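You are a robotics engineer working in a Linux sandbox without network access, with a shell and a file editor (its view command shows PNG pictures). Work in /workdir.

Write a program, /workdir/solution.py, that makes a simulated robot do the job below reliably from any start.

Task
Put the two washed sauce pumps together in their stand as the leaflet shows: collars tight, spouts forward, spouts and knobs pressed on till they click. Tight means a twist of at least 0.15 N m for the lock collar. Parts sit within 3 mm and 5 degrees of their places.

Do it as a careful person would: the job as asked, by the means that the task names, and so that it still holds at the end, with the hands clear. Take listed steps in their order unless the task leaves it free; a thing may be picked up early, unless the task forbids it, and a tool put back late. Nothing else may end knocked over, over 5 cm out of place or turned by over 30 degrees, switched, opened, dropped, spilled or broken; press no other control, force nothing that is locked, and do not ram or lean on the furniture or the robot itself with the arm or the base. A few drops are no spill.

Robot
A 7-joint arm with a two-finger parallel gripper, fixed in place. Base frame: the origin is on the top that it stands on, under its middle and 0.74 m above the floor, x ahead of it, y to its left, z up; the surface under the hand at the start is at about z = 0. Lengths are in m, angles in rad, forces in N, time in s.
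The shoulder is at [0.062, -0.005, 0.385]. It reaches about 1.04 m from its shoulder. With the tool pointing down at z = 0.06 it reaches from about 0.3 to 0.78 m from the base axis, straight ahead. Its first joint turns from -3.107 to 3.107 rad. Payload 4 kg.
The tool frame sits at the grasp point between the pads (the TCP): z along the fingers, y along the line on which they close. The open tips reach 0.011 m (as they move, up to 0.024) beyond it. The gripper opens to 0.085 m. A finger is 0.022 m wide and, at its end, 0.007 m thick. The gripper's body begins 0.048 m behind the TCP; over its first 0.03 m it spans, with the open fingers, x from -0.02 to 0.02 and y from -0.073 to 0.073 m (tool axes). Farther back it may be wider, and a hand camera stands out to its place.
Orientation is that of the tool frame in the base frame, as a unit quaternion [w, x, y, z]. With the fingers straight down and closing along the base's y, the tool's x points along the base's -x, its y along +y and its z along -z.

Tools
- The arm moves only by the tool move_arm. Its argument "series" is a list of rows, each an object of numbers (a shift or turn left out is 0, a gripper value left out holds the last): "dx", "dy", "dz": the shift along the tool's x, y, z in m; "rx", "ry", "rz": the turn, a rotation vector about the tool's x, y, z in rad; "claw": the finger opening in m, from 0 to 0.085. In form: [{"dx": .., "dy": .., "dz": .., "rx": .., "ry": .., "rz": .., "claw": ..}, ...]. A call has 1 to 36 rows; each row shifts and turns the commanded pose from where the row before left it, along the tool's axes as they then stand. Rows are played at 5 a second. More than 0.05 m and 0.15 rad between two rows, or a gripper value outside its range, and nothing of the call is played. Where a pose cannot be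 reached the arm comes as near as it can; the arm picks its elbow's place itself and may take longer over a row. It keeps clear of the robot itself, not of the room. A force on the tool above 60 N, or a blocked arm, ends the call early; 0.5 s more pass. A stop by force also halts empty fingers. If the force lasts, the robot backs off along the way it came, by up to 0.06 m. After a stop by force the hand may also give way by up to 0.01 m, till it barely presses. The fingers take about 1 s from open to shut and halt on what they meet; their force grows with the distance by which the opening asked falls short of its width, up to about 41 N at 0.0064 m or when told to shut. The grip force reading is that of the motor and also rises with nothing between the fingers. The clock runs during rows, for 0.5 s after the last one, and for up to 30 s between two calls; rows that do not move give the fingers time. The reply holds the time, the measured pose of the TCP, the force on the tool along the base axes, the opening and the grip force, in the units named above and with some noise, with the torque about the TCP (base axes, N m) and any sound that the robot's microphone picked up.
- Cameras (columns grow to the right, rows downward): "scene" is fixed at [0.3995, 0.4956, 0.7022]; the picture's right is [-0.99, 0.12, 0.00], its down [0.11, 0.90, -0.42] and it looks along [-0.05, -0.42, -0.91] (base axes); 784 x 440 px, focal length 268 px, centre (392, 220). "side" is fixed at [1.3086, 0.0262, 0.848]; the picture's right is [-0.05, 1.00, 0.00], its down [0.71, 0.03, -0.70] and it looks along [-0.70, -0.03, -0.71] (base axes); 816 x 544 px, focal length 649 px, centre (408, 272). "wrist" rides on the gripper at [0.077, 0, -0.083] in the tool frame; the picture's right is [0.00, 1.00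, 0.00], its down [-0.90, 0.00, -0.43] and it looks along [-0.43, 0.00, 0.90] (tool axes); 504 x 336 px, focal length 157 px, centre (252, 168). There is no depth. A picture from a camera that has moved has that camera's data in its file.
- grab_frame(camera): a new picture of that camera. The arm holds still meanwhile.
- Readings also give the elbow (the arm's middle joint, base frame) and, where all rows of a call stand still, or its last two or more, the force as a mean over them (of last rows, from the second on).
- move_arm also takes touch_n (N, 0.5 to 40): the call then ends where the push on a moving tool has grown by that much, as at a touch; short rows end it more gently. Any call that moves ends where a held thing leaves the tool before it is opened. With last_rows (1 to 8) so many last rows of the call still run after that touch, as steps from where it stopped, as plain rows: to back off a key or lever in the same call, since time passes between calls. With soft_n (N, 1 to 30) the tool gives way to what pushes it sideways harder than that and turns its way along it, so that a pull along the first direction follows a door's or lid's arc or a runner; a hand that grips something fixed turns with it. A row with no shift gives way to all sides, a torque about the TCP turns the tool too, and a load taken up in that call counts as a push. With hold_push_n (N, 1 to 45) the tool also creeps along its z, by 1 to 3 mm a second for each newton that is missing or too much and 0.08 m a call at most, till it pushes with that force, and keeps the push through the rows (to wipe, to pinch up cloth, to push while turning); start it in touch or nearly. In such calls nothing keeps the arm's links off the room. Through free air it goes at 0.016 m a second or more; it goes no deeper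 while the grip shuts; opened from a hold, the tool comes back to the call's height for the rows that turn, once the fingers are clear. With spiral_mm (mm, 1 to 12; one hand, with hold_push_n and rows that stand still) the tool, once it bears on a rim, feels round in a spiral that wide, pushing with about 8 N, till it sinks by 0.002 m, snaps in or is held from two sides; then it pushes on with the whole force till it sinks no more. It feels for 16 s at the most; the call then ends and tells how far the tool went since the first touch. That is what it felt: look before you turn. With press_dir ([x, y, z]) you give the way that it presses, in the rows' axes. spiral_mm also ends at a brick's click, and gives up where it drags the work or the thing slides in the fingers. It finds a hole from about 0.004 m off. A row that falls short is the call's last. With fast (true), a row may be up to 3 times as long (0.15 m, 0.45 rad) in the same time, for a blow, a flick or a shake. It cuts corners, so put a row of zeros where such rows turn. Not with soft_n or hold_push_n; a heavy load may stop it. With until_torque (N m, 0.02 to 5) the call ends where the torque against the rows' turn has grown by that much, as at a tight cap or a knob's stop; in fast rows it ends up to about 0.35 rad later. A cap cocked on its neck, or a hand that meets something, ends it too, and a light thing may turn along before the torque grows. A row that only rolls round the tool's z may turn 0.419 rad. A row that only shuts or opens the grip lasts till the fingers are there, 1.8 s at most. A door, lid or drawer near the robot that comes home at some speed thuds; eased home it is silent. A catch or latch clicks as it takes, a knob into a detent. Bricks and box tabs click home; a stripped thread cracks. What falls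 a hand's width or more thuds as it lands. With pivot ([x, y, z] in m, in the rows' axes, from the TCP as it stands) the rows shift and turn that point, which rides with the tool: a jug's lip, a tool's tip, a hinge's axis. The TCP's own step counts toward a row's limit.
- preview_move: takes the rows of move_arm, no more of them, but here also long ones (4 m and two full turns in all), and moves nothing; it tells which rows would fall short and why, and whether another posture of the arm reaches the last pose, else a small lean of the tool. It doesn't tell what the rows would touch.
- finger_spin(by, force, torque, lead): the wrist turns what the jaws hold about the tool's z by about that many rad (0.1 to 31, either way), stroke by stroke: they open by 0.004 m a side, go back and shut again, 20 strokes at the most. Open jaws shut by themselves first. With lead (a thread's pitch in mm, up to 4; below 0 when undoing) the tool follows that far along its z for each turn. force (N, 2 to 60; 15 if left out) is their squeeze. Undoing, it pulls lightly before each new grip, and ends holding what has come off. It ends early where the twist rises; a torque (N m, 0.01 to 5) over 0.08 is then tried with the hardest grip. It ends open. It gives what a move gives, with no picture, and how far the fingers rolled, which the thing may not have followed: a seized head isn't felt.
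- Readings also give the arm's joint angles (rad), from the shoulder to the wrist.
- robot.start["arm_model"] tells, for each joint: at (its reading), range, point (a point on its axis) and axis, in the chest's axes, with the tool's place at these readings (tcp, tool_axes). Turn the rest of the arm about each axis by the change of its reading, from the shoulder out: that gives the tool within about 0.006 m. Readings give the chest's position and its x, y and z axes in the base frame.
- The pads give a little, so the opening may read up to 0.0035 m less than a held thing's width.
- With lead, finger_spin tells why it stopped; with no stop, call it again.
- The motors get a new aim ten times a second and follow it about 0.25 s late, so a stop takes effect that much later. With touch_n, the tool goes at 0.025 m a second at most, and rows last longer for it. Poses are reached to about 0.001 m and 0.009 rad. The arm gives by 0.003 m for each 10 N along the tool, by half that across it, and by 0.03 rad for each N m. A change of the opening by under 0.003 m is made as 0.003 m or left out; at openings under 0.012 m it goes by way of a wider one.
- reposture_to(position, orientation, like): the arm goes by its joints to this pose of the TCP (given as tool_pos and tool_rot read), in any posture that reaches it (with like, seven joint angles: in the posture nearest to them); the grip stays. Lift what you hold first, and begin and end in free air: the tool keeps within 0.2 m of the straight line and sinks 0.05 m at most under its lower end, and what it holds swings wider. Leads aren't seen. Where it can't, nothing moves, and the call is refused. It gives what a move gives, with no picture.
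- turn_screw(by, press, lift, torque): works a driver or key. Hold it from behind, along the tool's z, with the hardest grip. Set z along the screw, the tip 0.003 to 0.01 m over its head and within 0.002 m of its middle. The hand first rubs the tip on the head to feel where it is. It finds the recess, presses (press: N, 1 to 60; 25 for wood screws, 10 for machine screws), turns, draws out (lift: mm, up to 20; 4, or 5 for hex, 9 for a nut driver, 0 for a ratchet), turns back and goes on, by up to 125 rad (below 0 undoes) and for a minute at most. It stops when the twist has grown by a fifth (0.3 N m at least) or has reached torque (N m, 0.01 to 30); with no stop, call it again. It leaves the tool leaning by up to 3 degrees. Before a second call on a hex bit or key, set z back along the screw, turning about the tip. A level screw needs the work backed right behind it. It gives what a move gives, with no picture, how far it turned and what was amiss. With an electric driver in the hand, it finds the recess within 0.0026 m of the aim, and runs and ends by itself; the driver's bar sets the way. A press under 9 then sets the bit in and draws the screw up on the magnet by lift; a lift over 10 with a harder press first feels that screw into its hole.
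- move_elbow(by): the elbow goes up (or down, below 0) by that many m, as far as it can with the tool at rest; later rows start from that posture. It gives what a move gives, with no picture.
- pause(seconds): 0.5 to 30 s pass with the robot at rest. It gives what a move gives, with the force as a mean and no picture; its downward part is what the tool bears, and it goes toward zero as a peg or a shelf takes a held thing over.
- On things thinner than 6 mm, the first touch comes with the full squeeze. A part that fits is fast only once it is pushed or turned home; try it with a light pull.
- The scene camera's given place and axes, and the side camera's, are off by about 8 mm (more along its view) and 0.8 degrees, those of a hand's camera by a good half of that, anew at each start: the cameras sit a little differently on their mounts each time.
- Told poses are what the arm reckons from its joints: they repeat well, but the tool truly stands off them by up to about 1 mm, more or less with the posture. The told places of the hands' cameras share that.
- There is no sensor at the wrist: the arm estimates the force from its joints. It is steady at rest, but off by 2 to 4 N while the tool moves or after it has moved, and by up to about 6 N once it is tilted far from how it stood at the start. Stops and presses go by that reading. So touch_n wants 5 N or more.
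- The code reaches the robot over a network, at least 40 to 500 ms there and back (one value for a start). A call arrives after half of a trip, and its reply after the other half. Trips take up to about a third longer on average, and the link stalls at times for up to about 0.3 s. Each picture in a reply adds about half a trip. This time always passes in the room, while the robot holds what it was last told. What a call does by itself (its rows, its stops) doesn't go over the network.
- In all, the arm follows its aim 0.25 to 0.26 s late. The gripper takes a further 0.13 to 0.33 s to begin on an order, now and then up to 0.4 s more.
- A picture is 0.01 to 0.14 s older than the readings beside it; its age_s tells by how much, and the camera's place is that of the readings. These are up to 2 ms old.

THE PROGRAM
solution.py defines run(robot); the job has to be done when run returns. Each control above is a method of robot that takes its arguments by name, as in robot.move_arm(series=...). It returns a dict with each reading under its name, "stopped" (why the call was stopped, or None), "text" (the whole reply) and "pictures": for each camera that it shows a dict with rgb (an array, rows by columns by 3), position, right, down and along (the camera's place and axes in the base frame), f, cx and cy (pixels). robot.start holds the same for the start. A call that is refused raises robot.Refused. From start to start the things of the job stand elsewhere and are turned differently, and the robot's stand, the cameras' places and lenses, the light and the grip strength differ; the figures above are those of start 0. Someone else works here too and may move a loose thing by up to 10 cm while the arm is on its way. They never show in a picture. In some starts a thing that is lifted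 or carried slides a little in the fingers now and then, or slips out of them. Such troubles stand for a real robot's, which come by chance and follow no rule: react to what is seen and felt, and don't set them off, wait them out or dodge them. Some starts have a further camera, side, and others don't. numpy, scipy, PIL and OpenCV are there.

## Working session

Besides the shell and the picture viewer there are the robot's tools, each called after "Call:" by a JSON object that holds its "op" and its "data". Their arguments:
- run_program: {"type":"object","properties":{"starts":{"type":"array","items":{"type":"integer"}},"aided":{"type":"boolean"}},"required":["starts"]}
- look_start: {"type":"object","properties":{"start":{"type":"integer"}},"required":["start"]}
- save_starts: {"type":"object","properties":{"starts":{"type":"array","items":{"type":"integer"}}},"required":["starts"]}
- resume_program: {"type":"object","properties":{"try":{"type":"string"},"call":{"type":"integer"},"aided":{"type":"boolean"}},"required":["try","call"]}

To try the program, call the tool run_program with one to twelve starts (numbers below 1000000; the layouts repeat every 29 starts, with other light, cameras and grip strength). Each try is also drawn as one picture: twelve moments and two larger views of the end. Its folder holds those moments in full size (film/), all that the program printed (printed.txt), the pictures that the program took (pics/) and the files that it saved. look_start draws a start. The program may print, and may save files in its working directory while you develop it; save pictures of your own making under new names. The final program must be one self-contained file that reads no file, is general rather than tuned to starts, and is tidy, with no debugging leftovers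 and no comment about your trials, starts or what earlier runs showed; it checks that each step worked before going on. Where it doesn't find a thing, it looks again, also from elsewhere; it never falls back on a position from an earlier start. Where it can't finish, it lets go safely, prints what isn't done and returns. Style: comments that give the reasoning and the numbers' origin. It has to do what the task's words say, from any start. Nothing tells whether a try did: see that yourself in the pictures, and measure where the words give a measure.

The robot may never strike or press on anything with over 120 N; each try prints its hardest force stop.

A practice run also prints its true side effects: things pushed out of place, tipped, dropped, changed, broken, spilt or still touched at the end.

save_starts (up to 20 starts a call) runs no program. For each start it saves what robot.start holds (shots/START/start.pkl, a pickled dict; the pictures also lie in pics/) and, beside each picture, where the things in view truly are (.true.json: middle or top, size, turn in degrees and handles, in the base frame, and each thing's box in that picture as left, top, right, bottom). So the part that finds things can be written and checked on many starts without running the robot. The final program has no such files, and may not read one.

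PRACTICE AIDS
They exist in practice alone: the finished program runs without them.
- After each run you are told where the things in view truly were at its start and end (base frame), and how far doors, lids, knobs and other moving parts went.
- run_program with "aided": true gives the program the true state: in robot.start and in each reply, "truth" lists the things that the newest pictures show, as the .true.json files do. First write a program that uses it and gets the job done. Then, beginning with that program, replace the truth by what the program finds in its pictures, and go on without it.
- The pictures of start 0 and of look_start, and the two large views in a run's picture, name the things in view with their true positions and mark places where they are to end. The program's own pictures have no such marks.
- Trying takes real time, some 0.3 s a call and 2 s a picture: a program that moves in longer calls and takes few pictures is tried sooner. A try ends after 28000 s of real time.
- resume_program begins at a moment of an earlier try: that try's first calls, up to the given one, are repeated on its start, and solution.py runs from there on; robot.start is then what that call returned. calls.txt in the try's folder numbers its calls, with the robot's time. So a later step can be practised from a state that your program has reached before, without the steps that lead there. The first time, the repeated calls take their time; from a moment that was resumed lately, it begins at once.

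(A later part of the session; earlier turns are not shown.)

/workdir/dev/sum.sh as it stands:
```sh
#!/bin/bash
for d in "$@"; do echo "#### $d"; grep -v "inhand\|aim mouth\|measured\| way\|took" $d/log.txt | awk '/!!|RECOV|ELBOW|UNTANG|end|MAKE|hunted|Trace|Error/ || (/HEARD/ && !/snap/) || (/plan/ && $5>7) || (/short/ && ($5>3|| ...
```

Call:
{"op": "run_program", "data": {"starts": [189,165,166,167,168,169,170], "aided": true}}

```text
start 189: the program ran to its end; ended at 625 s after 442 calls; force stops 0; side effects: none; picture: runs/034_start189/film.png
truly, at the start (base frame, m): sauce jar middle [0.892, -0.163, 0.062], turned 41.0 degrees; pump cover middle [0.814, -0.386, 0.029], turned 134.0 degrees; valve ball middle [0.417, -0.018, 0.009], turned -82.0 degrees; pump plunger middle [0.363, 0.048, 0.077], turned -45.0 degrees; portion ring middle [0.665, 0.032, 0.008], turned -163.0 degrees; outlet valve middle [0.338, 0.017, 0.019], turned -28.0 degrees; sauce jar middle [0.75, -0.043, 0.062], turned 149.0 degrees; pump cover middle [0.653, -0.206, 0.063], turned 134.0 degrees; valve ball middle [0.15, 0.228, 0.009], turned -173.0 degrees; pump plunger middle [0.321, 0.089, 0.077], turned -45.0 degrees; portion ring middle [0.595, 0.187, 0.008], turned -10.0 degrees; outlet valve middle [0.654, 0.1, 0.011], turned 3.0 degrees; lock collar middle [0.419, 0.217, 0.017], turned -45.0 degrees; ketchup knob middle [0.368, 0.269, 0.021], turned -45.0 degrees; sauce spout middle [0.284, 0.133, 0.04], turned 135.0 degrees; lock collar middle [0.38, 0.144, 0.017], turned 31.0 degrees
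truly, at the end (base frame, m): sauce jar middle [0.513, 0.03, 0.062], turned 135.0 degrees; pump cover middle [0.814, -0.386, 0.029], turned 134.0 degrees; valve ball middle [0.417, -0.018, 0.009], turned -82.0 degrees; pump plunger middle [0.363, 0.048, 0.077], turned -45.0 degrees; portion ring middle [0.665, 0.032, 0.008], turned -163.0 degrees; outlet valve middle [0.338, 0.017, 0.019], turned -28.0 degrees; sauce jar middle [0.582, -0.038, 0.062], turned 135.0 degrees; pump cover middle [0.583, -0.039, 0.081], turned 135.0 degrees; valve ball middle [0.15, 0.228, 0.009], turned -173.0 degrees; pump plunger middle [0.321, 0.089, 0.077], turned -45.0 degrees; portion ring middle [0.595, 0.187, 0.008], turned -10.0 degrees; outlet valve middle [0.654, 0.1, 0.011], turned 3.0 degrees; lock collar middle [0.419, 0.217, 0.017], turned -45.0 degrees; ketchup knob middle [0.368, 0.269, 0.021], turned -45.0 degrees; sauce spout middle [0.284, 0.133, 0.04], turned 135.0 degrees; lock collar middle [0.38, 0.144, 0.017], turned 31.0 degrees
Trying again, as no cover was found.
Stopped, as no cover was found. Not done: cover in place (yellow knob pump), ball in place (red knob pump), ball in place (yellow knob pump), plunger in place (red knob pump), plunger in place (yellow knob pump), collar in place (red knob pump), collar tight (red knob pump), centred (red knob pump), collar in place (yellow knob pump), collar tight (yellow knob pump), centred (yellow knob pump), ring in place (red knob pump), ring in place (yellow knob pump), red knob in place (red knob pump), knob pressed on (red knob pump), yellow knob in place (yellow knob pump), knob pressed on (yellow knob pump), valve in place (red knob pump), valve in place (yellow knob pump), spout forward and pressed on (red knob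 pump), spout forward and pressed on (yellow knob pump), centred at the end (red knob pump), centred at the end (yellow knob pump).

start 165: the program ran to its end; ended at 1485 s after 1007 calls; force stops 0; side effects: none; picture: runs/034_start165/film.png
truly, at the start (base frame, m): sauce jar middle [0.753, 0.076, 0.054], turned -130.0 degrees; pump cover middle [0.811, -0.238, 0.055], turned 149.0 degrees; valve ball middle [0.577, 0.234, 0.009], turned 156.0 degrees; pump plunger middle [0.327, 0.083, 0.077], turned -45.0 degrees; portion ring middle [0.611, 0.074, 0.008], turned -134.0 degrees; outlet valve middle [0.433, 0.206, 0.019], turned -39.0 degrees; sauce jar middle [0.708, -0.005, 0.062], turned -136.0 degrees; pump cover middle [0.602, -0.222, 0.063], turned -137.0 degrees; valve ball middle [0.631, 0.166, 0.009], turned 19.0 degrees; pump plunger middle [0.286, 0.124, 0.077], turned -45.0 degrees; portion ring middle [0.4, 0.344, 0.016], turned 54.0 degrees; outlet valve middle [0.182, 0.317, 0.011], turned 9.0 degrees; lock collar middle [0.384, 0.252, 0.017], turned -45.0 degrees; ketchup knob middle [0.332, 0.304, 0.021], turned -45.0 degrees; sauce spout middle [0.212, 0.112, 0.014], turned -106.0 degrees; lock collar middle [0.329, 0.206, 0.017], turned -45.0 degrees
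truly, at the end (base frame, m): sauce jar middle [0.478, 0.066, 0.062], turned -45.0 degrees; pump cover middle [0.478, 0.067, 0.081], turned 135.0 degrees; valve ball middle [0.465, 0.054, 0.041], turned 103.0 degrees; pump plunger middle [0.535, -0.016, 0.123], turned -84.0 degrees; portion ring middle [0.535, -0.015, 0.149], turned 52.0 degrees; outlet valve middle [0.571, 0.02, 0.131], turned -147.0 degrees; sauce jar middle [0.547, -0.003, 0.062], turned -45.0 degrees; pump cover middle [0.548, -0.003, 0.081], turned 135.0 degrees; valve ball middle [0.535, -0.014, 0.041], turned -1.0 degrees; pump plunger middle [0.465, 0.053, 0.123], turned -100.0 degrees; portion ring middle [0.465, 0.054, 0.149], turned -153.0 degrees; outlet valve middle [0.501, 0.09, 0.131], turned 112.0 degrees; lock collar middle [0.465, 0.054, 0.132], turned 133.0 degrees; ketchup knob middle [0.535, -0.016, 0.195], turned -108.0 degrees; sauce spout middle [0.589, 0.037, 0.152], turned 134.0 degrees; lock collar middle [0.535, -0.015, 0.132], turned -162.0 degrees
Both pumps are assembled.

start 166: the program ran to its end; ended at 1600 s after 1030 calls; force stops 0; side effects: none; picture: runs/034_start166/film.png
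truly, at the start (base frame, m): sauce jar middle [0.795, -0.249, 0.06], turned 63.0 degrees; pump cover middle [0.656, -0.414, 0.028], turned -86.0 degrees; valve ball middle [0.317, -0.075, 0.009], turned -88.0 degrees; pump plunger middle [0.287, 0.039, 0.077], turned -45.0 degrees; portion ring middle [0.358, -0.046, 0.008], turned 175.0 degrees; outlet valve middle [0.202, 0.255, 0.007], turned -137.0 degrees; sauce jar middle [0.633, 0.056, 0.054], turned -5.0 degrees; pump cover middle [0.57, -0.197, 0.063], turned 133.0 degrees; valve ball middle [0.455, 0.266, 0.009], turned 20.0 degrees; pump plunger middle [0.245, 0.081, 0.077], turned -45.0 degrees; portion ring middle [0.152, 0.098, 0.012], turned -129.0 degrees; outlet valve middle [0.48, 0.204, 0.019], turned -33.0 degrees; lock collar middle [0.344, 0.208, 0.017], turned -45.0 degrees; ketchup knob middle [0.292, 0.26, 0.021], turned -45.0 degrees; sauce spout middle [0.192, 0.388, 0.013], turned -160.0 degrees; lock collar middle [0.322, 0.136, 0.017], turned 125.0 degrees
truly, at the end (base frame, m): sauce jar middle [0.444, 0.031, 0.062], turned 135.0 degrees; pump cover middle [0.444, 0.031, 0.081], turned 136.0 degrees; valve ball middle [0.501, -0.05, 0.041], turned -139.0 degrees; pump plunger middle [0.5, -0.05, 0.123], turned 105.0 degrees; portion ring middle [0.5, -0.05, 0.149], turned 152.0 degrees; outlet valve middle [0.466, 0.055, 0.131], turned 38.0 degrees; sauce jar middle [0.513, -0.037, 0.062], turned -45.0 degrees; pump cover middle [0.513, -0.038, 0.081], turned 135.0 degrees; valve ball middle [0.433, 0.018, 0.041], turned 16.0 degrees; pump plunger middle [0.432, 0.018, 0.123], turned 32.0 degrees; portion ring middle [0.432, 0.018, 0.149], turned -84.0 degrees; outlet valve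 middle [0.535, -0.013, 0.131], turned -136.0 degrees; lock collar middle [0.432, 0.018, 0.132], turned 137.0 degrees; ketchup knob middle [0.5, -0.05, 0.195], turned 110.0 degrees; sauce spout middle [0.553, 0.003, 0.152], turned 136.0 degrees; lock collar middle [0.5, -0.05, 0.132], turned -131.0 degrees
Both pumps are assembled.

start 167: the program ran to its end; ended at 1298 s after 931 calls; force stops 0; side effects: none; picture: runs/034_start167/film.png
truly, at the start (base frame, m): sauce jar middle [0.873, -0.263, 0.059], turned -33.0 degrees; pump cover middle [0.661, 0.094, 0.055], turned -17.0 degrees; valve ball middle [0.199, 0.084, 0.009], turned -160.0 degrees; pump plunger middle [0.327, 0.083, 0.077], turned -45.0 degrees; portion ring middle [0.253, 0.461, 0.008], turned -92.0 degrees; outlet valve middle [0.263, 0.348, 0.011], turned 162.0 degrees; sauce jar middle [0.817, -0.093, 0.062], turned -131.0 degrees; pump cover middle [0.477, -0.103, 0.055], turned 47.0 degrees; valve ball middle [0.489, 0.222, 0.017], turned 123.0 degrees; pump plunger middle [0.286, 0.125, 0.077], turned -45.0 degrees; portion ring middle [0.184, 0.168, 0.016], turned 153.0 degrees; outlet valve middle [0.552, 0.162, 0.011], turned -145.0 degrees; lock collar middle [0.295, 0.253, 0.017], turned 49.0 degrees; ketchup knob middle [0.332, 0.304, 0.021], turned -45.0 degrees; sauce spout middle [0.249, 0.168, 0.04], turned 135.0 degrees; lock collar middle [0.329, 0.206, 0.017], turned -45.0 degrees
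truly, at the end (base frame, m): sauce jar middle [0.479, 0.067, 0.062], turned -45.0 degrees; pump cover middle [0.478, 0.067, 0.081], turned 134.0 degrees; pump plunger middle [0.536, -0.015, 0.123], turned -84.0 degrees; portion ring middle [0.466, 0.055, 0.149], turned 122.0 degrees; outlet valve middle [0.502, 0.09, 0.131], turned 88.0 degrees; sauce jar middle [0.548, -0.002, 0.062], turned -45.0 degrees; pump cover middle [0.549, -0.002, 0.081], turned 135.0 degrees; valve ball middle [0.537, -0.014, 0.041], turned 20.0 degrees; pump plunger middle [0.466, 0.054, 0.123], turned -89.0 degrees; portion ring middle [0.536, -0.015, 0.149], turned 5.0 degrees; outlet valve middle [0.573, 0.021, 0.131], turned -168.0 degrees; lock collar middle [0.536, -0.015, 0.132], turned -135.0 degrees; ketchup knob middle [0.536, -0.015, 0.195], turned -106.0 degrees; sauce spout middle [0.589, 0.038, 0.152], turned 135.0 degrees; lock collar middle [0.466, 0.055, 0.132], turned 112.0 degrees; mustard knob middle [0.466, 0.054, 0.195], turned 23.0 degrees
Trying again, as the fingers missed the part.
Both pumps are assembled.

start 168: the program ran to its end; ended at 1440 s after 955 calls; force stops 0; side effects: none; picture: runs/034_start168/film.png
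truly, at the start (base frame, m): sauce jar middle [0.278, -0.538, 0.054], turned 125.0 degrees; pump cover middle [-0.068, -0.281, 0.061], turned 101.0 degrees; valve ball middle [0.731, -0.458, 0.009], turned -126.0 degrees; pump plunger middle [0.477, -0.29, 0.077], turned 180.0 degrees; portion ring middle [0.29, -0.258, 0.008], turned 171.0 degrees; outlet valve middle [0.72, -0.516, 0.011], turned 130.0 degrees; sauce jar middle [0.042, -0.518, 0.062], turned -40.0 degrees; pump cover middle [-0.137, -0.438, 0.055], turned -18.0 degrees; valve ball middle [0.628, -0.149, 0.009], turned 106.0 degrees; pump plunger middle [0.536, -0.29, 0.077], turned 180.0 degrees; portion ring middle [0.412, -0.267, 0.008], turned -66.0 degrees; outlet valve middle [0.716, -0.439, 0.011], turned -151.0 degrees; lock collar middle [0.557, -0.45, 0.017], turned 180.0 degrees; ketchup knob middle [0.63, -0.45, 0.021], turned 180.0 degrees; sauce spout middle [0.802, -0.512, 0.013], turned -104.0 degrees; lock collar middle [0.563, -0.378, 0.017], turned 180.0 degrees
truly, at the end (base frame, m): sauce jar middle [0.263, -0.386, 0.062], turned -180.0 degrees; pump cover middle [0.263, -0.387, 0.081], turned 1.0 degrees; valve ball middle [0.359, -0.368, 0.041], turned 163.0 degrees; pump plunger middle [0.263, -0.369, 0.123], turned 40.0 degrees; portion ring middle [0.263, -0.369, 0.149], turned 146.0 degrees; outlet valve middle [0.36, -0.42, 0.131], turned 61.0 degrees; sauce jar middle [0.359, -0.386, 0.062], turned 0.0 degrees; pump cover middle [0.359, -0.386, 0.081], turned 0.0 degrees; valve ball middle [0.262, -0.368, 0.041], turned 69.0 degrees; pump plunger middle [0.359, -0.368, 0.123], turned 164.0 degrees; portion ring middle [0.359, -0.368, 0.149], turned -118.0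 degrees; outlet valve middle [0.264, -0.419, 0.132], turned -45.0 degrees; lock collar middle [0.359, -0.368, 0.132], turned 111.0 degrees; ketchup knob middle [0.263, -0.369, 0.195], turned 174.0 degrees; sauce spout middle [0.359, -0.444, 0.152], turned 0.0 degrees; lock collar middle [0.262, -0.369, 0.132], turned 58.0 degrees
Both pumps are assembled.

start 169: the program ran to its end; ended at 1877 s after 1079 calls; force stops 0; side effects: none; picture: runs/034_start169/film.png
truly, at the start (base frame, m): sauce jar middle [0.837, -0.189, 0.062], turned 58.0 degrees; pump cover middle [0.746, -0.412, 0.029], turned 110.0 degrees; valve ball middle [0.639, 0.057, 0.009], turned 179.0 degrees; pump plunger middle [0.363, 0.047, 0.077], turned -45.0 degrees; portion ring middle [0.398, -0.024, 0.008], turned -6.0 degrees; outlet valve middle [0.659, 0.088, 0.011], turned -25.0 degrees; sauce jar middle [0.793, -0.024, 0.062], turned -27.0 degrees; pump cover middle [0.652, -0.181, 0.063], turned 134.0 degrees; valve ball middle [0.332, 0.372, 0.009], turned -26.0 degrees; pump plunger middle [0.321, 0.089, 0.077], turned -45.0 degrees; portion ring middle [0.601, 0.106, 0.008], turned -65.0 degrees; outlet valve middle [0.379, 0.082, 0.019], turned 166.0 degrees; lock collar middle [0.46, 0.174, 0.017], turned -18.0 degrees; ketchup knob middle [0.311, 0.209, 0.021], turned -14.0 degrees; sauce spout middle [0.211, 0.068, 0.013], turned -139.0 degrees; lock collar middle [0.364, 0.17, 0.017], turned -45.0 degrees
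truly, at the end (base frame, m): sauce jar middle [0.514, 0.031, 0.062], turned 135.0 degrees; pump cover middle [0.513, 0.031, 0.081], turned 135.0 degrees; valve ball middle [0.568, -0.052, 0.041], turned 97.0 degrees; pump plunger middle [0.568, -0.052, 0.123], turned -79.0 degrees; portion ring middle [0.5, 0.018, 0.149], turned 178.0 degrees; outlet valve middle [0.606, -0.016, 0.131], turned -95.0 degrees; sauce jar middle [0.582, -0.038, 0.062], turned -45.0 degrees; pump cover middle [0.582, -0.039, 0.081], turned 134.0 degrees; valve ball middle [0.499, 0.019, 0.041], turned -49.0 degrees; pump plunger middle [0.5, 0.018, 0.123], turned 127.0 degrees; portion ring middle [0.569, -0.051, 0.149], turned 173.0 degrees; outlet valve middle [0.537, 0.055, 0.131], turned -40.0 degrees; lock collar middle [0.569, -0.051, 0.132], turned -137.0 degrees; ketchup knob middle [0.568, -0.052, 0.195], turned -160.0 degrees; sauce spout middle [0.623, 0.001, 0.152], turned 134.0 degrees; lock collar middle [0.5, 0.019, 0.132], turned -108.0 degrees
Both pumps are assembled.

start 170: the program ran to its end; ended at 1959 s after 1863 calls; force stops 0; side effects: none; picture: runs/034_start170/film.png
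truly, at the start (base frame, m): sauce jar middle [0.845, -0.118, 0.062], turned 147.0 degrees; pump cover middle [0.77, -0.269, 0.059], turned -133.0 degrees; valve ball middle [0.659, 0.106, 0.009], turned -144.0 degrees; pump plunger middle [0.363, 0.118, 0.077], turned -45.0 degrees; portion ring middle [0.339, 0.424, 0.008], turned 146.0 degrees; outlet valve middle [0.574, 0.275, 0.011], turned -9.0 degrees; sauce jar middle [0.621, 0.192, 0.054], turned 140.0 degrees; pump cover middle [0.64, -0.116, 0.063], turned 135.0 degrees; valve ball middle [0.705, 0.081, 0.009], turned 70.0 degrees; pump plunger middle [0.321, 0.16, 0.077], turned -45.0 degrees; portion ring middle [0.397, 0.031, 0.008], turned -132.0 degrees; outlet valve middle [0.435, 0.404, 0.019], turned -155.0 degrees; lock collar middle [0.419, 0.288, 0.017], turned -45.0 degrees; ketchup knob middle [0.368, 0.34, 0.021], turned -45.0 degrees; sauce spout middle [0.284, 0.204, 0.04], turned 135.0 degrees; lock collar middle [0.364, 0.241, 0.017], turned -45.0 degrees
truly, at the end (base frame, m): sauce jar middle [0.514, 0.102, 0.062], turned 135.0 degrees; pump cover middle [0.768, -0.264, 0.059], turned -132.0 degrees; valve ball middle [0.659, 0.106, 0.009], turned -144.0 degrees; pump plunger middle [0.363, 0.118, 0.077], turned -45.0 degrees; portion ring middle [0.339, 0.424, 0.008], turned 146.0 degrees; outlet valve middle [0.574, 0.275, 0.011], turned -9.0 degrees; sauce jar middle [0.583, 0.034, 0.062], turned -45.0 degrees; pump cover middle [0.674, -0.021, 0.043], turned 92.0 degrees; valve ball middle [0.705, 0.081, 0.009], turned 70.0 degrees; pump plunger middle [0.321, 0.16, 0.077], turned -45.0 degrees; portion ring middle [0.397, 0.031, 0.008], turned -132.0 degrees; outlet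 valve middle [0.435, 0.404, 0.019], turned -155.0 degrees; lock collar middle [0.419, 0.288, 0.017], turned -45.0 degrees; ketchup knob middle [0.368, 0.34, 0.021], turned -45.0 degrees; sauce spout middle [0.284, 0.204, 0.04], turned 135.0 degrees; lock collar middle [0.364, 0.241, 0.017], turned -45.0 degrees
Trying again, as the part slipped out of the fingers.
Trying again, as the cover would not go in.
Trying again, as the cover would not go in.
Trying again, as the cover is no longer where it was.
Trying again, as the cover would not go in.
Trying again, as the cover would not go in.
Trying again, as the cover would not go in.
Stopped, as the cover would not go in. Not done: cover in place (red knob pump), cover in place (yellow knob pump), ball in place (red knob pump), ball in place (yellow knob pump), plunger in place (red knob pump), plunger in place (yellow knob pump), collar in place (red knob pump), collar tight (red knob pump), centred (red knob pump), collar in place (yellow knob pump), collar tight (yellow knob pump), centred (yellow knob pump), ring in place (red knob pump), ring in place (yellow knob pump), red knob in place (red knob pump), knob pressed on (red knob pump), yellow knob in place (yellow knob pump), knob pressed on (yellow knob pump), valve in place (red knob pump), valve in place (yellow knob pump), spout forward and pressed on (red knob pump), spout forward and pressed on (yellow knob pump), centred at the end (red knob pump), centred at the end (yellow knob pump).
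```

```bash
cd /workdir; dev/sum.sh runs/034_start16* | grep -v "thud\|centred at the end" | cut -c1-130; for d in runs/034_start16*; do echo "## $d"; awk '/== spout/{on=1} /== centred at/{on=0} on && (/accept spout/||/short/||/snap/||/RECOV/)' $d/log.txt | sed -E 's/\[[-0-9. ]+\] y[-0-9]+ //; s/err\[[^]]*\]//' | cut -c1-80; done
```

```text
#### runs/034_start165
 101  143 p25 survey ['spout'] [-2.9 2.3 -6.8]
 825 1207 p137  hunted ['spout [212.2 205.6 39.0] y45 t0.4', 'spout [214.3 114.0 14.2] y2 t108.7 err[2.3 2.0 0.2]']
 835 1240 p139  plan 25.2 w30 lean 18/18 open 38/42 -> parts mat rest t108
 865 1285 p143  plan 14.5 w30 lean 50/60 open 52/42 -> cover rest t0
 969 1436 p159  plan 7.4 w62 lean 45/45 open 84/74 -> cover
1007 1485 p163 end real 2192
#### runs/034_start166
  66  111 p15 survey [] [-3.5 4.8 -5.6]
 177  254 p35  seen cover [656.8 -413.8 25.8] y168 t77.7 err[0.8 0.2 -2.2] b0.46
 179  266 p35  plan 11.9 w33 lean 38/60 open 55/45 -> jar mat rest t0
 201  297 p38  short -4.4 off [0.0 -0.1]
 732 1158 p118  plan 16.5 w14 lean 0/0 open 36/26 -> jar mat rest t90
 770 1209 p122  plan 11.3 w14 lean 60/30 open 36/26 -> parts mat rest t0
 842 1310 p132  plan 21.0 w30 lean 3/3 open 52/42 -> jar mat rest t108
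 871 1355 p136  plan 13.1 w30 lean 48/60 open 52/42 -> cover rest t0
 939 1463 p148  plan 24.7 w11 lean 0/0 open 33/23 -> jar mat rest t108
 965 1508 p152  plan 13.1 w30 lean 48/60 open 52/42 -> cover rest t0
1030 1600 p162 end real 2348
#### runs/034_start167
  61   94 p15 survey [] [1.4 0.6 -6.8]
 356  466 p66 !! take the fingers missed the part
 356  466 p66 RECOVER the fingers missed the part
 799 1149 p128  plan 14.9 w30 lean 48/61 open 52/42 -> cover rest t1
 931 1298 p141 end real 2126
#### runs/034_start168
  61  100 p15 survey [] [4.5 -0.7 -6.1]
 751 1136 p121  plan 21.7 w30 lean 18/18 open 52/42 -> jar mat rest t108
 778 1179 p125  plan 13.5 w30 lean 48/60 open 52/42 -> parts mat rest t0
 862 1304 p135  plan 25.7 w30 lean 30/30 open 44/42 -> jar mat rest t108
 892 1353 p140  plan 13.7 w30 lean 48/60 open 52/42 -> parts mat rest t0
 955 1440 p148 end real 2066
#### runs/034_start169
 101  168 p25 survey [] [2.2 -0.9 -9.2]
 216  364 p45  plan 13.3 w33 lean 34/75 open 55/45 -> jar mat rest t0
 836 1468 p133  plan 22.9 w30 lean 27/27 open 52/42 -> parts mat rest t108
 865 1518 p137  plan 13.7 w30 lean 48/60 open 52/42 -> cover rest t0
 939 1643 p150  plan 21.8 w30 lean 15/15 open 52/42 -> parts mat rest t108
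 965 1690 p154  plan 13.9 w30 lean 48/61 open 52/42 -> cover rest t1
1079 1877 p170 end real 2632
## runs/034_start165
 850 1259 p141  short -1.1 off [0.3 0.1]
 882 1308 p145  short 0.2 off [0.1 -0.6]
 898 1327 p149  accept spout t4.7  rel [-1.9 0.0 0.3] -63.1 b0.56
 916 1353 p151  short -0.0 off [-0.3 0.2]
 917 1356 p151 HEARD snap
 928 1368 p153  accept spout t1.2  rel [0.6 -0.4 -0.8] -0.5 b0.55
 952 1407 p157  short -0.4 off [-0.0 -0.4]
 953 1410 p157 HEARD snap
 964 1423 p159  accept spout t1.0 rel [0.6 -0.5 0.2] 0.2 b0.53
## runs/034_start166
 859 1333 p134  short -0.5 off [0.5 -0.4]
 886 1377 p138  short -0.3 off [0.6 0.4]
 902 1397 p142  accept spout t2.5  rel [-0.6 -0.8 0.3] -46.3 b0.58
 917 1420 p144  short -0.4 off [-0.4 0.1]
 918 1422 p144 HEARD snap
 929 1436 p146  accept spout t1.5  rel [0.5 -0.7 -0.9] -0.3 b0.53
 953 1485 p150  short 0.7 off [1.0 -0.4]
 982 1532 p154  short 0.1 off [-0.2 -0.2]
 998 1553 p158  accept spout t4.8 rel [-0.8 -1.5 0.9] -47.3 b0.58
1016 1578 p160  short -0.2 off [0.5 0.2]
1017 1581 p160 HEARD snap
1028 1595 p162  accept spout t1.5 rel [0.3 -0.7 -1.0] -1.4 b0.55
## runs/034_start167
 772 1109 p124  short 0.1 off [0.6 -0.2]
 773 1111 p124 HEARD snap
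 784 1123 p126  accept spout t1.7  rel [1.6 -0.9 -1.4] -1.1 b0.58
 819 1174 p131  short 0.2 off [-0.1 0.7]
 835 1190 p135  accept spout t4.0 rel [0.4 -1.9 1.1] -41.3 b0.54
 898 1254 p137  short 0.8 off [-0.2 -1.0]
 899 1256 p137 HEARD snap
 910 1269 p139  accept spout t1.6 rel [0.4 -0.8 -1.7] -0.9 b0.54
## runs/034_start168
 766 1158 p123  short -1.2 off [-0.3 0.1]
 808 1218 p127  short -0.1 off [0.4 0.9]
 837 1260 p131  short 0.4 off [0.2 -0.3]
 838 1262 p131 HEARD snap
 849 1276 p133  accept spout t2.3 rel [0.8 -1.4 -0.3] -1.1 b0.51
 880 1330 p138  short -0.9 off [0.3 -0.2]
 912 1382 p142  short 0.6 off [0.4 -0.4]
 941 1422 p146  short 0.4 off [-0.3 0.2]
 942 1424 p146 HEARD snap
 953 1435 p148  accept spout t2.7  rel [0.9 -1.0 -1.1] -1.4 b0.54
## runs/034_start169
 853 1493 p135  short 0.4 off [1.0 0.1]
 885 1552 p140  short 0.0 off [-0.1 -0.2]
 901 1575 p144  accept spout t3.7  rel [0.2 -0.2 1.5] -47.5 b0.60
 916 1601 p146  short 0.8 off [-0.1 0.4]
 917 1604 p146 HEARD snap
 929 1618 p148  accept spout t2.4  rel [-1.4 -1.3 -0.3] -1.4 b0.55
 953 1666 p152  short 0.4 off [-0.4 -0.8]
 979 1715 p156  short -0.7 off [-0.2 -0.3]
 995 1737 p160  accept spout t1.2 rel [0.3 -1.4 0.5] -45.9 b0.58
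1013 1768 p162  short 0.0 off [-0.5 -0.5]
1014 1770 p162 HEARD snap
1025 1786 p164  accept spout t1.6 rel [0.8 -1.0 1.0] -0.5 b0.56
```

```bash
cd /workdir && grep -v " way" runs/034_start170/log.txt | awk '$1>=130 && $1<=520' | cut -c1-140 | head -60; grep -v " way" runs/034_start189/log.txt | grep "survey\|hunt\|RECOV"
```

```text
 178  221 p42  hunted ['jar [843.4 -119.6 62.0] y57 t1.0 err[-1.6 -1.6 0.0]', 'jar [666.8 245.3 51.9] y24 t178.9 err[0.8 -0.7 -2.1]']
 186  237 p44  seen jar [667.5 245.1 49.7] y31 t178.9 err[1.5 -0.9 -4.3] b0.66
 186  237 p44  no plan
 186  237 p44 MAKE ROOM
 194  251 p46  seen jar [665.8 246.7 49.2] y89 t179.3 err[-0.2 0.7 -4.8] b0.60
 196  265 p46  plan 22.1 w58 lean 35/55 open 80/70 -> stand rest t90
 204  276 p47  took jar [665.7 246.4 48.9] y112 t179.0 err[-0.3 0.4 -5.1] moved [-0.1 -0.3 -0.2] w58.0
 208  282 p48  inhand jar [479.2 -61.5 88.9] y104 t90.2 err[-0.8 4.5 -1.1] d [1.0 -0.4 -0.3] [ 0.4  0.3 -0.5] s0.29
 208  282 p48  aim mouth [0.0 0.0 0.0] seat [0.0 0.0 0.0]
 213  287 p48  short -0.2 off [-0.6 0.1]
 223  298 p50  seen jar [477.8 -63.0 50.4] y102 t90.3 b0.69
 225  305 p50  plan 4.4 w58 lean 45/45 open 80/70 -> stand
 231  314 p51  took jar [477.4 -63.1 51.3] y-78 t90.0 moved [-0.4 -0.1 0.8] w58.7
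 235  319 p52  inhand jar [582.5 31.0 135.3] y-135 t3.9 err[1.5 1.0 -0.7] d [-1.2 0.0 0.0] [ 0.2  3.9 -0.2] s0.24
 235  319 p52  aim mouth [-0.6 0.5 39.0] seat [-0.6 0.5 0.0]
 238  322 p53  inhand jar [582.6 33.9 136.5] y-135 t2.4 err[1.6 1.9 0.5] d [1.1 0.0 -0.1] [-0.1  2.2  0.2] s0.18
 238  322 p53  aim mouth [-0.4 1.1 39.1] seat [-0.4 1.1 0.1]
 297  379 p53  short 4.0 off [1.7 1.1]
 305  387 p55  measured
 305  387 p55  accept jar [583.7 34.2 59.2] y-135 t1.2 err[0.7 0.2 -2.8] rel [3.2 0.1 -2.8] -179.6 b0.34
 305  387 p55 == jar in place yel  real 583
 313  395 p57  seen jar [845.0 -118.2 61.7] y57 t0.5 err[0.0 -0.2 -0.3] b0.71
 315  399 p57  plan 4.0 w3 lean 15/15 open 25/15 -> stand
 323  409 p58  took jar [845.1 -117.9 61.9] y57 t0.3 err[0.1 0.1 -0.1] moved [0.0 0.3 0.1] w2.9
 327  414 p59  inhand jar [512.2 101.7 135.5] y45 t0.7 err[0.2 0.7 -0.5] d [-0.2 0.0 0.0] [ 0.1 -0.5 -0.2] s0.69
 327  414 p59  aim mouth [-0.4 0.1 39.0] seat [-0.4 0.1 0.0]
 332  421 p59  short -0.3 off [0.4 0.2]
 340  428 p61  measured
 340  428 p61  accept jar [515.2 101.4 62.3] y45 t2.3 err[1.2 -0.6 0.3] rel [1.4 -3.7 0.3] 0.1 b0.71
 340  428 p61 == cover in place red  real 628
 348  435 p63  seen cover [640.0 -116.3 63.4] y45 t1.0 err[0.0 -0.3 0.4] b0.62
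 350  442 p63  plan 0.3 w62 lean 1/1 open 84/74 -> jar
 357  452 p64  took cover [640.1 -116.3 63.3] y45 t0.6 err[0.1 -0.3 0.3] moved [0.0 -0.1 -0.1] w61.9
 361  455 p65  inhand cover [582.4 33.4 203.2] y45 t0.6 err[0.4 0.4 0.2] d [-0.2 0.1 -0.1] [-0.1 -0.7 -0. ] s0.54
 361  455 p65  aim mouth [-0.2 0.2 90.0] seat [-0.2 0.2 -0.0]
 412  501 p65  short 93.0 off [2.8 2.4]
 417  505 p66  inhand cover [582.5 33.5 203.4] y45 t0.2 err[0.5 -0.5 0.4] d [-1.0 -0.0 -0.4] [ 0.  -1.5  0. ] s0.53
 417  505 p66  aim mouth [0.2 -0.0 90.0] seat [0.2 -0.0 -0.0]
 469  551 p66  short 92.9 off [1.5 2.2]
 474  555 p67  inhand cover [582.6 33.6 203.5] y45 t0.2 err[0.6 -0.4 0.5] d [-0.8 0.1 -0.5] [-0.1 -1.4 -0. ] s0.54
 474  555 p67  aim mouth [0.1 0.3 90.0] seat [0.1 0.3 -0.0]
 101  151 p25 survey ['cover'] [-1.4 1.2 -3.2]
 247  350 p57 !! hunt no cover was found
 360  506 p83 !! hunt no cover was found
 360  506 p83 RECOVER no cover was found
 440  612 p103 !! hunt no cover was found
 440  612 p103 RECOVER no cover was found
```

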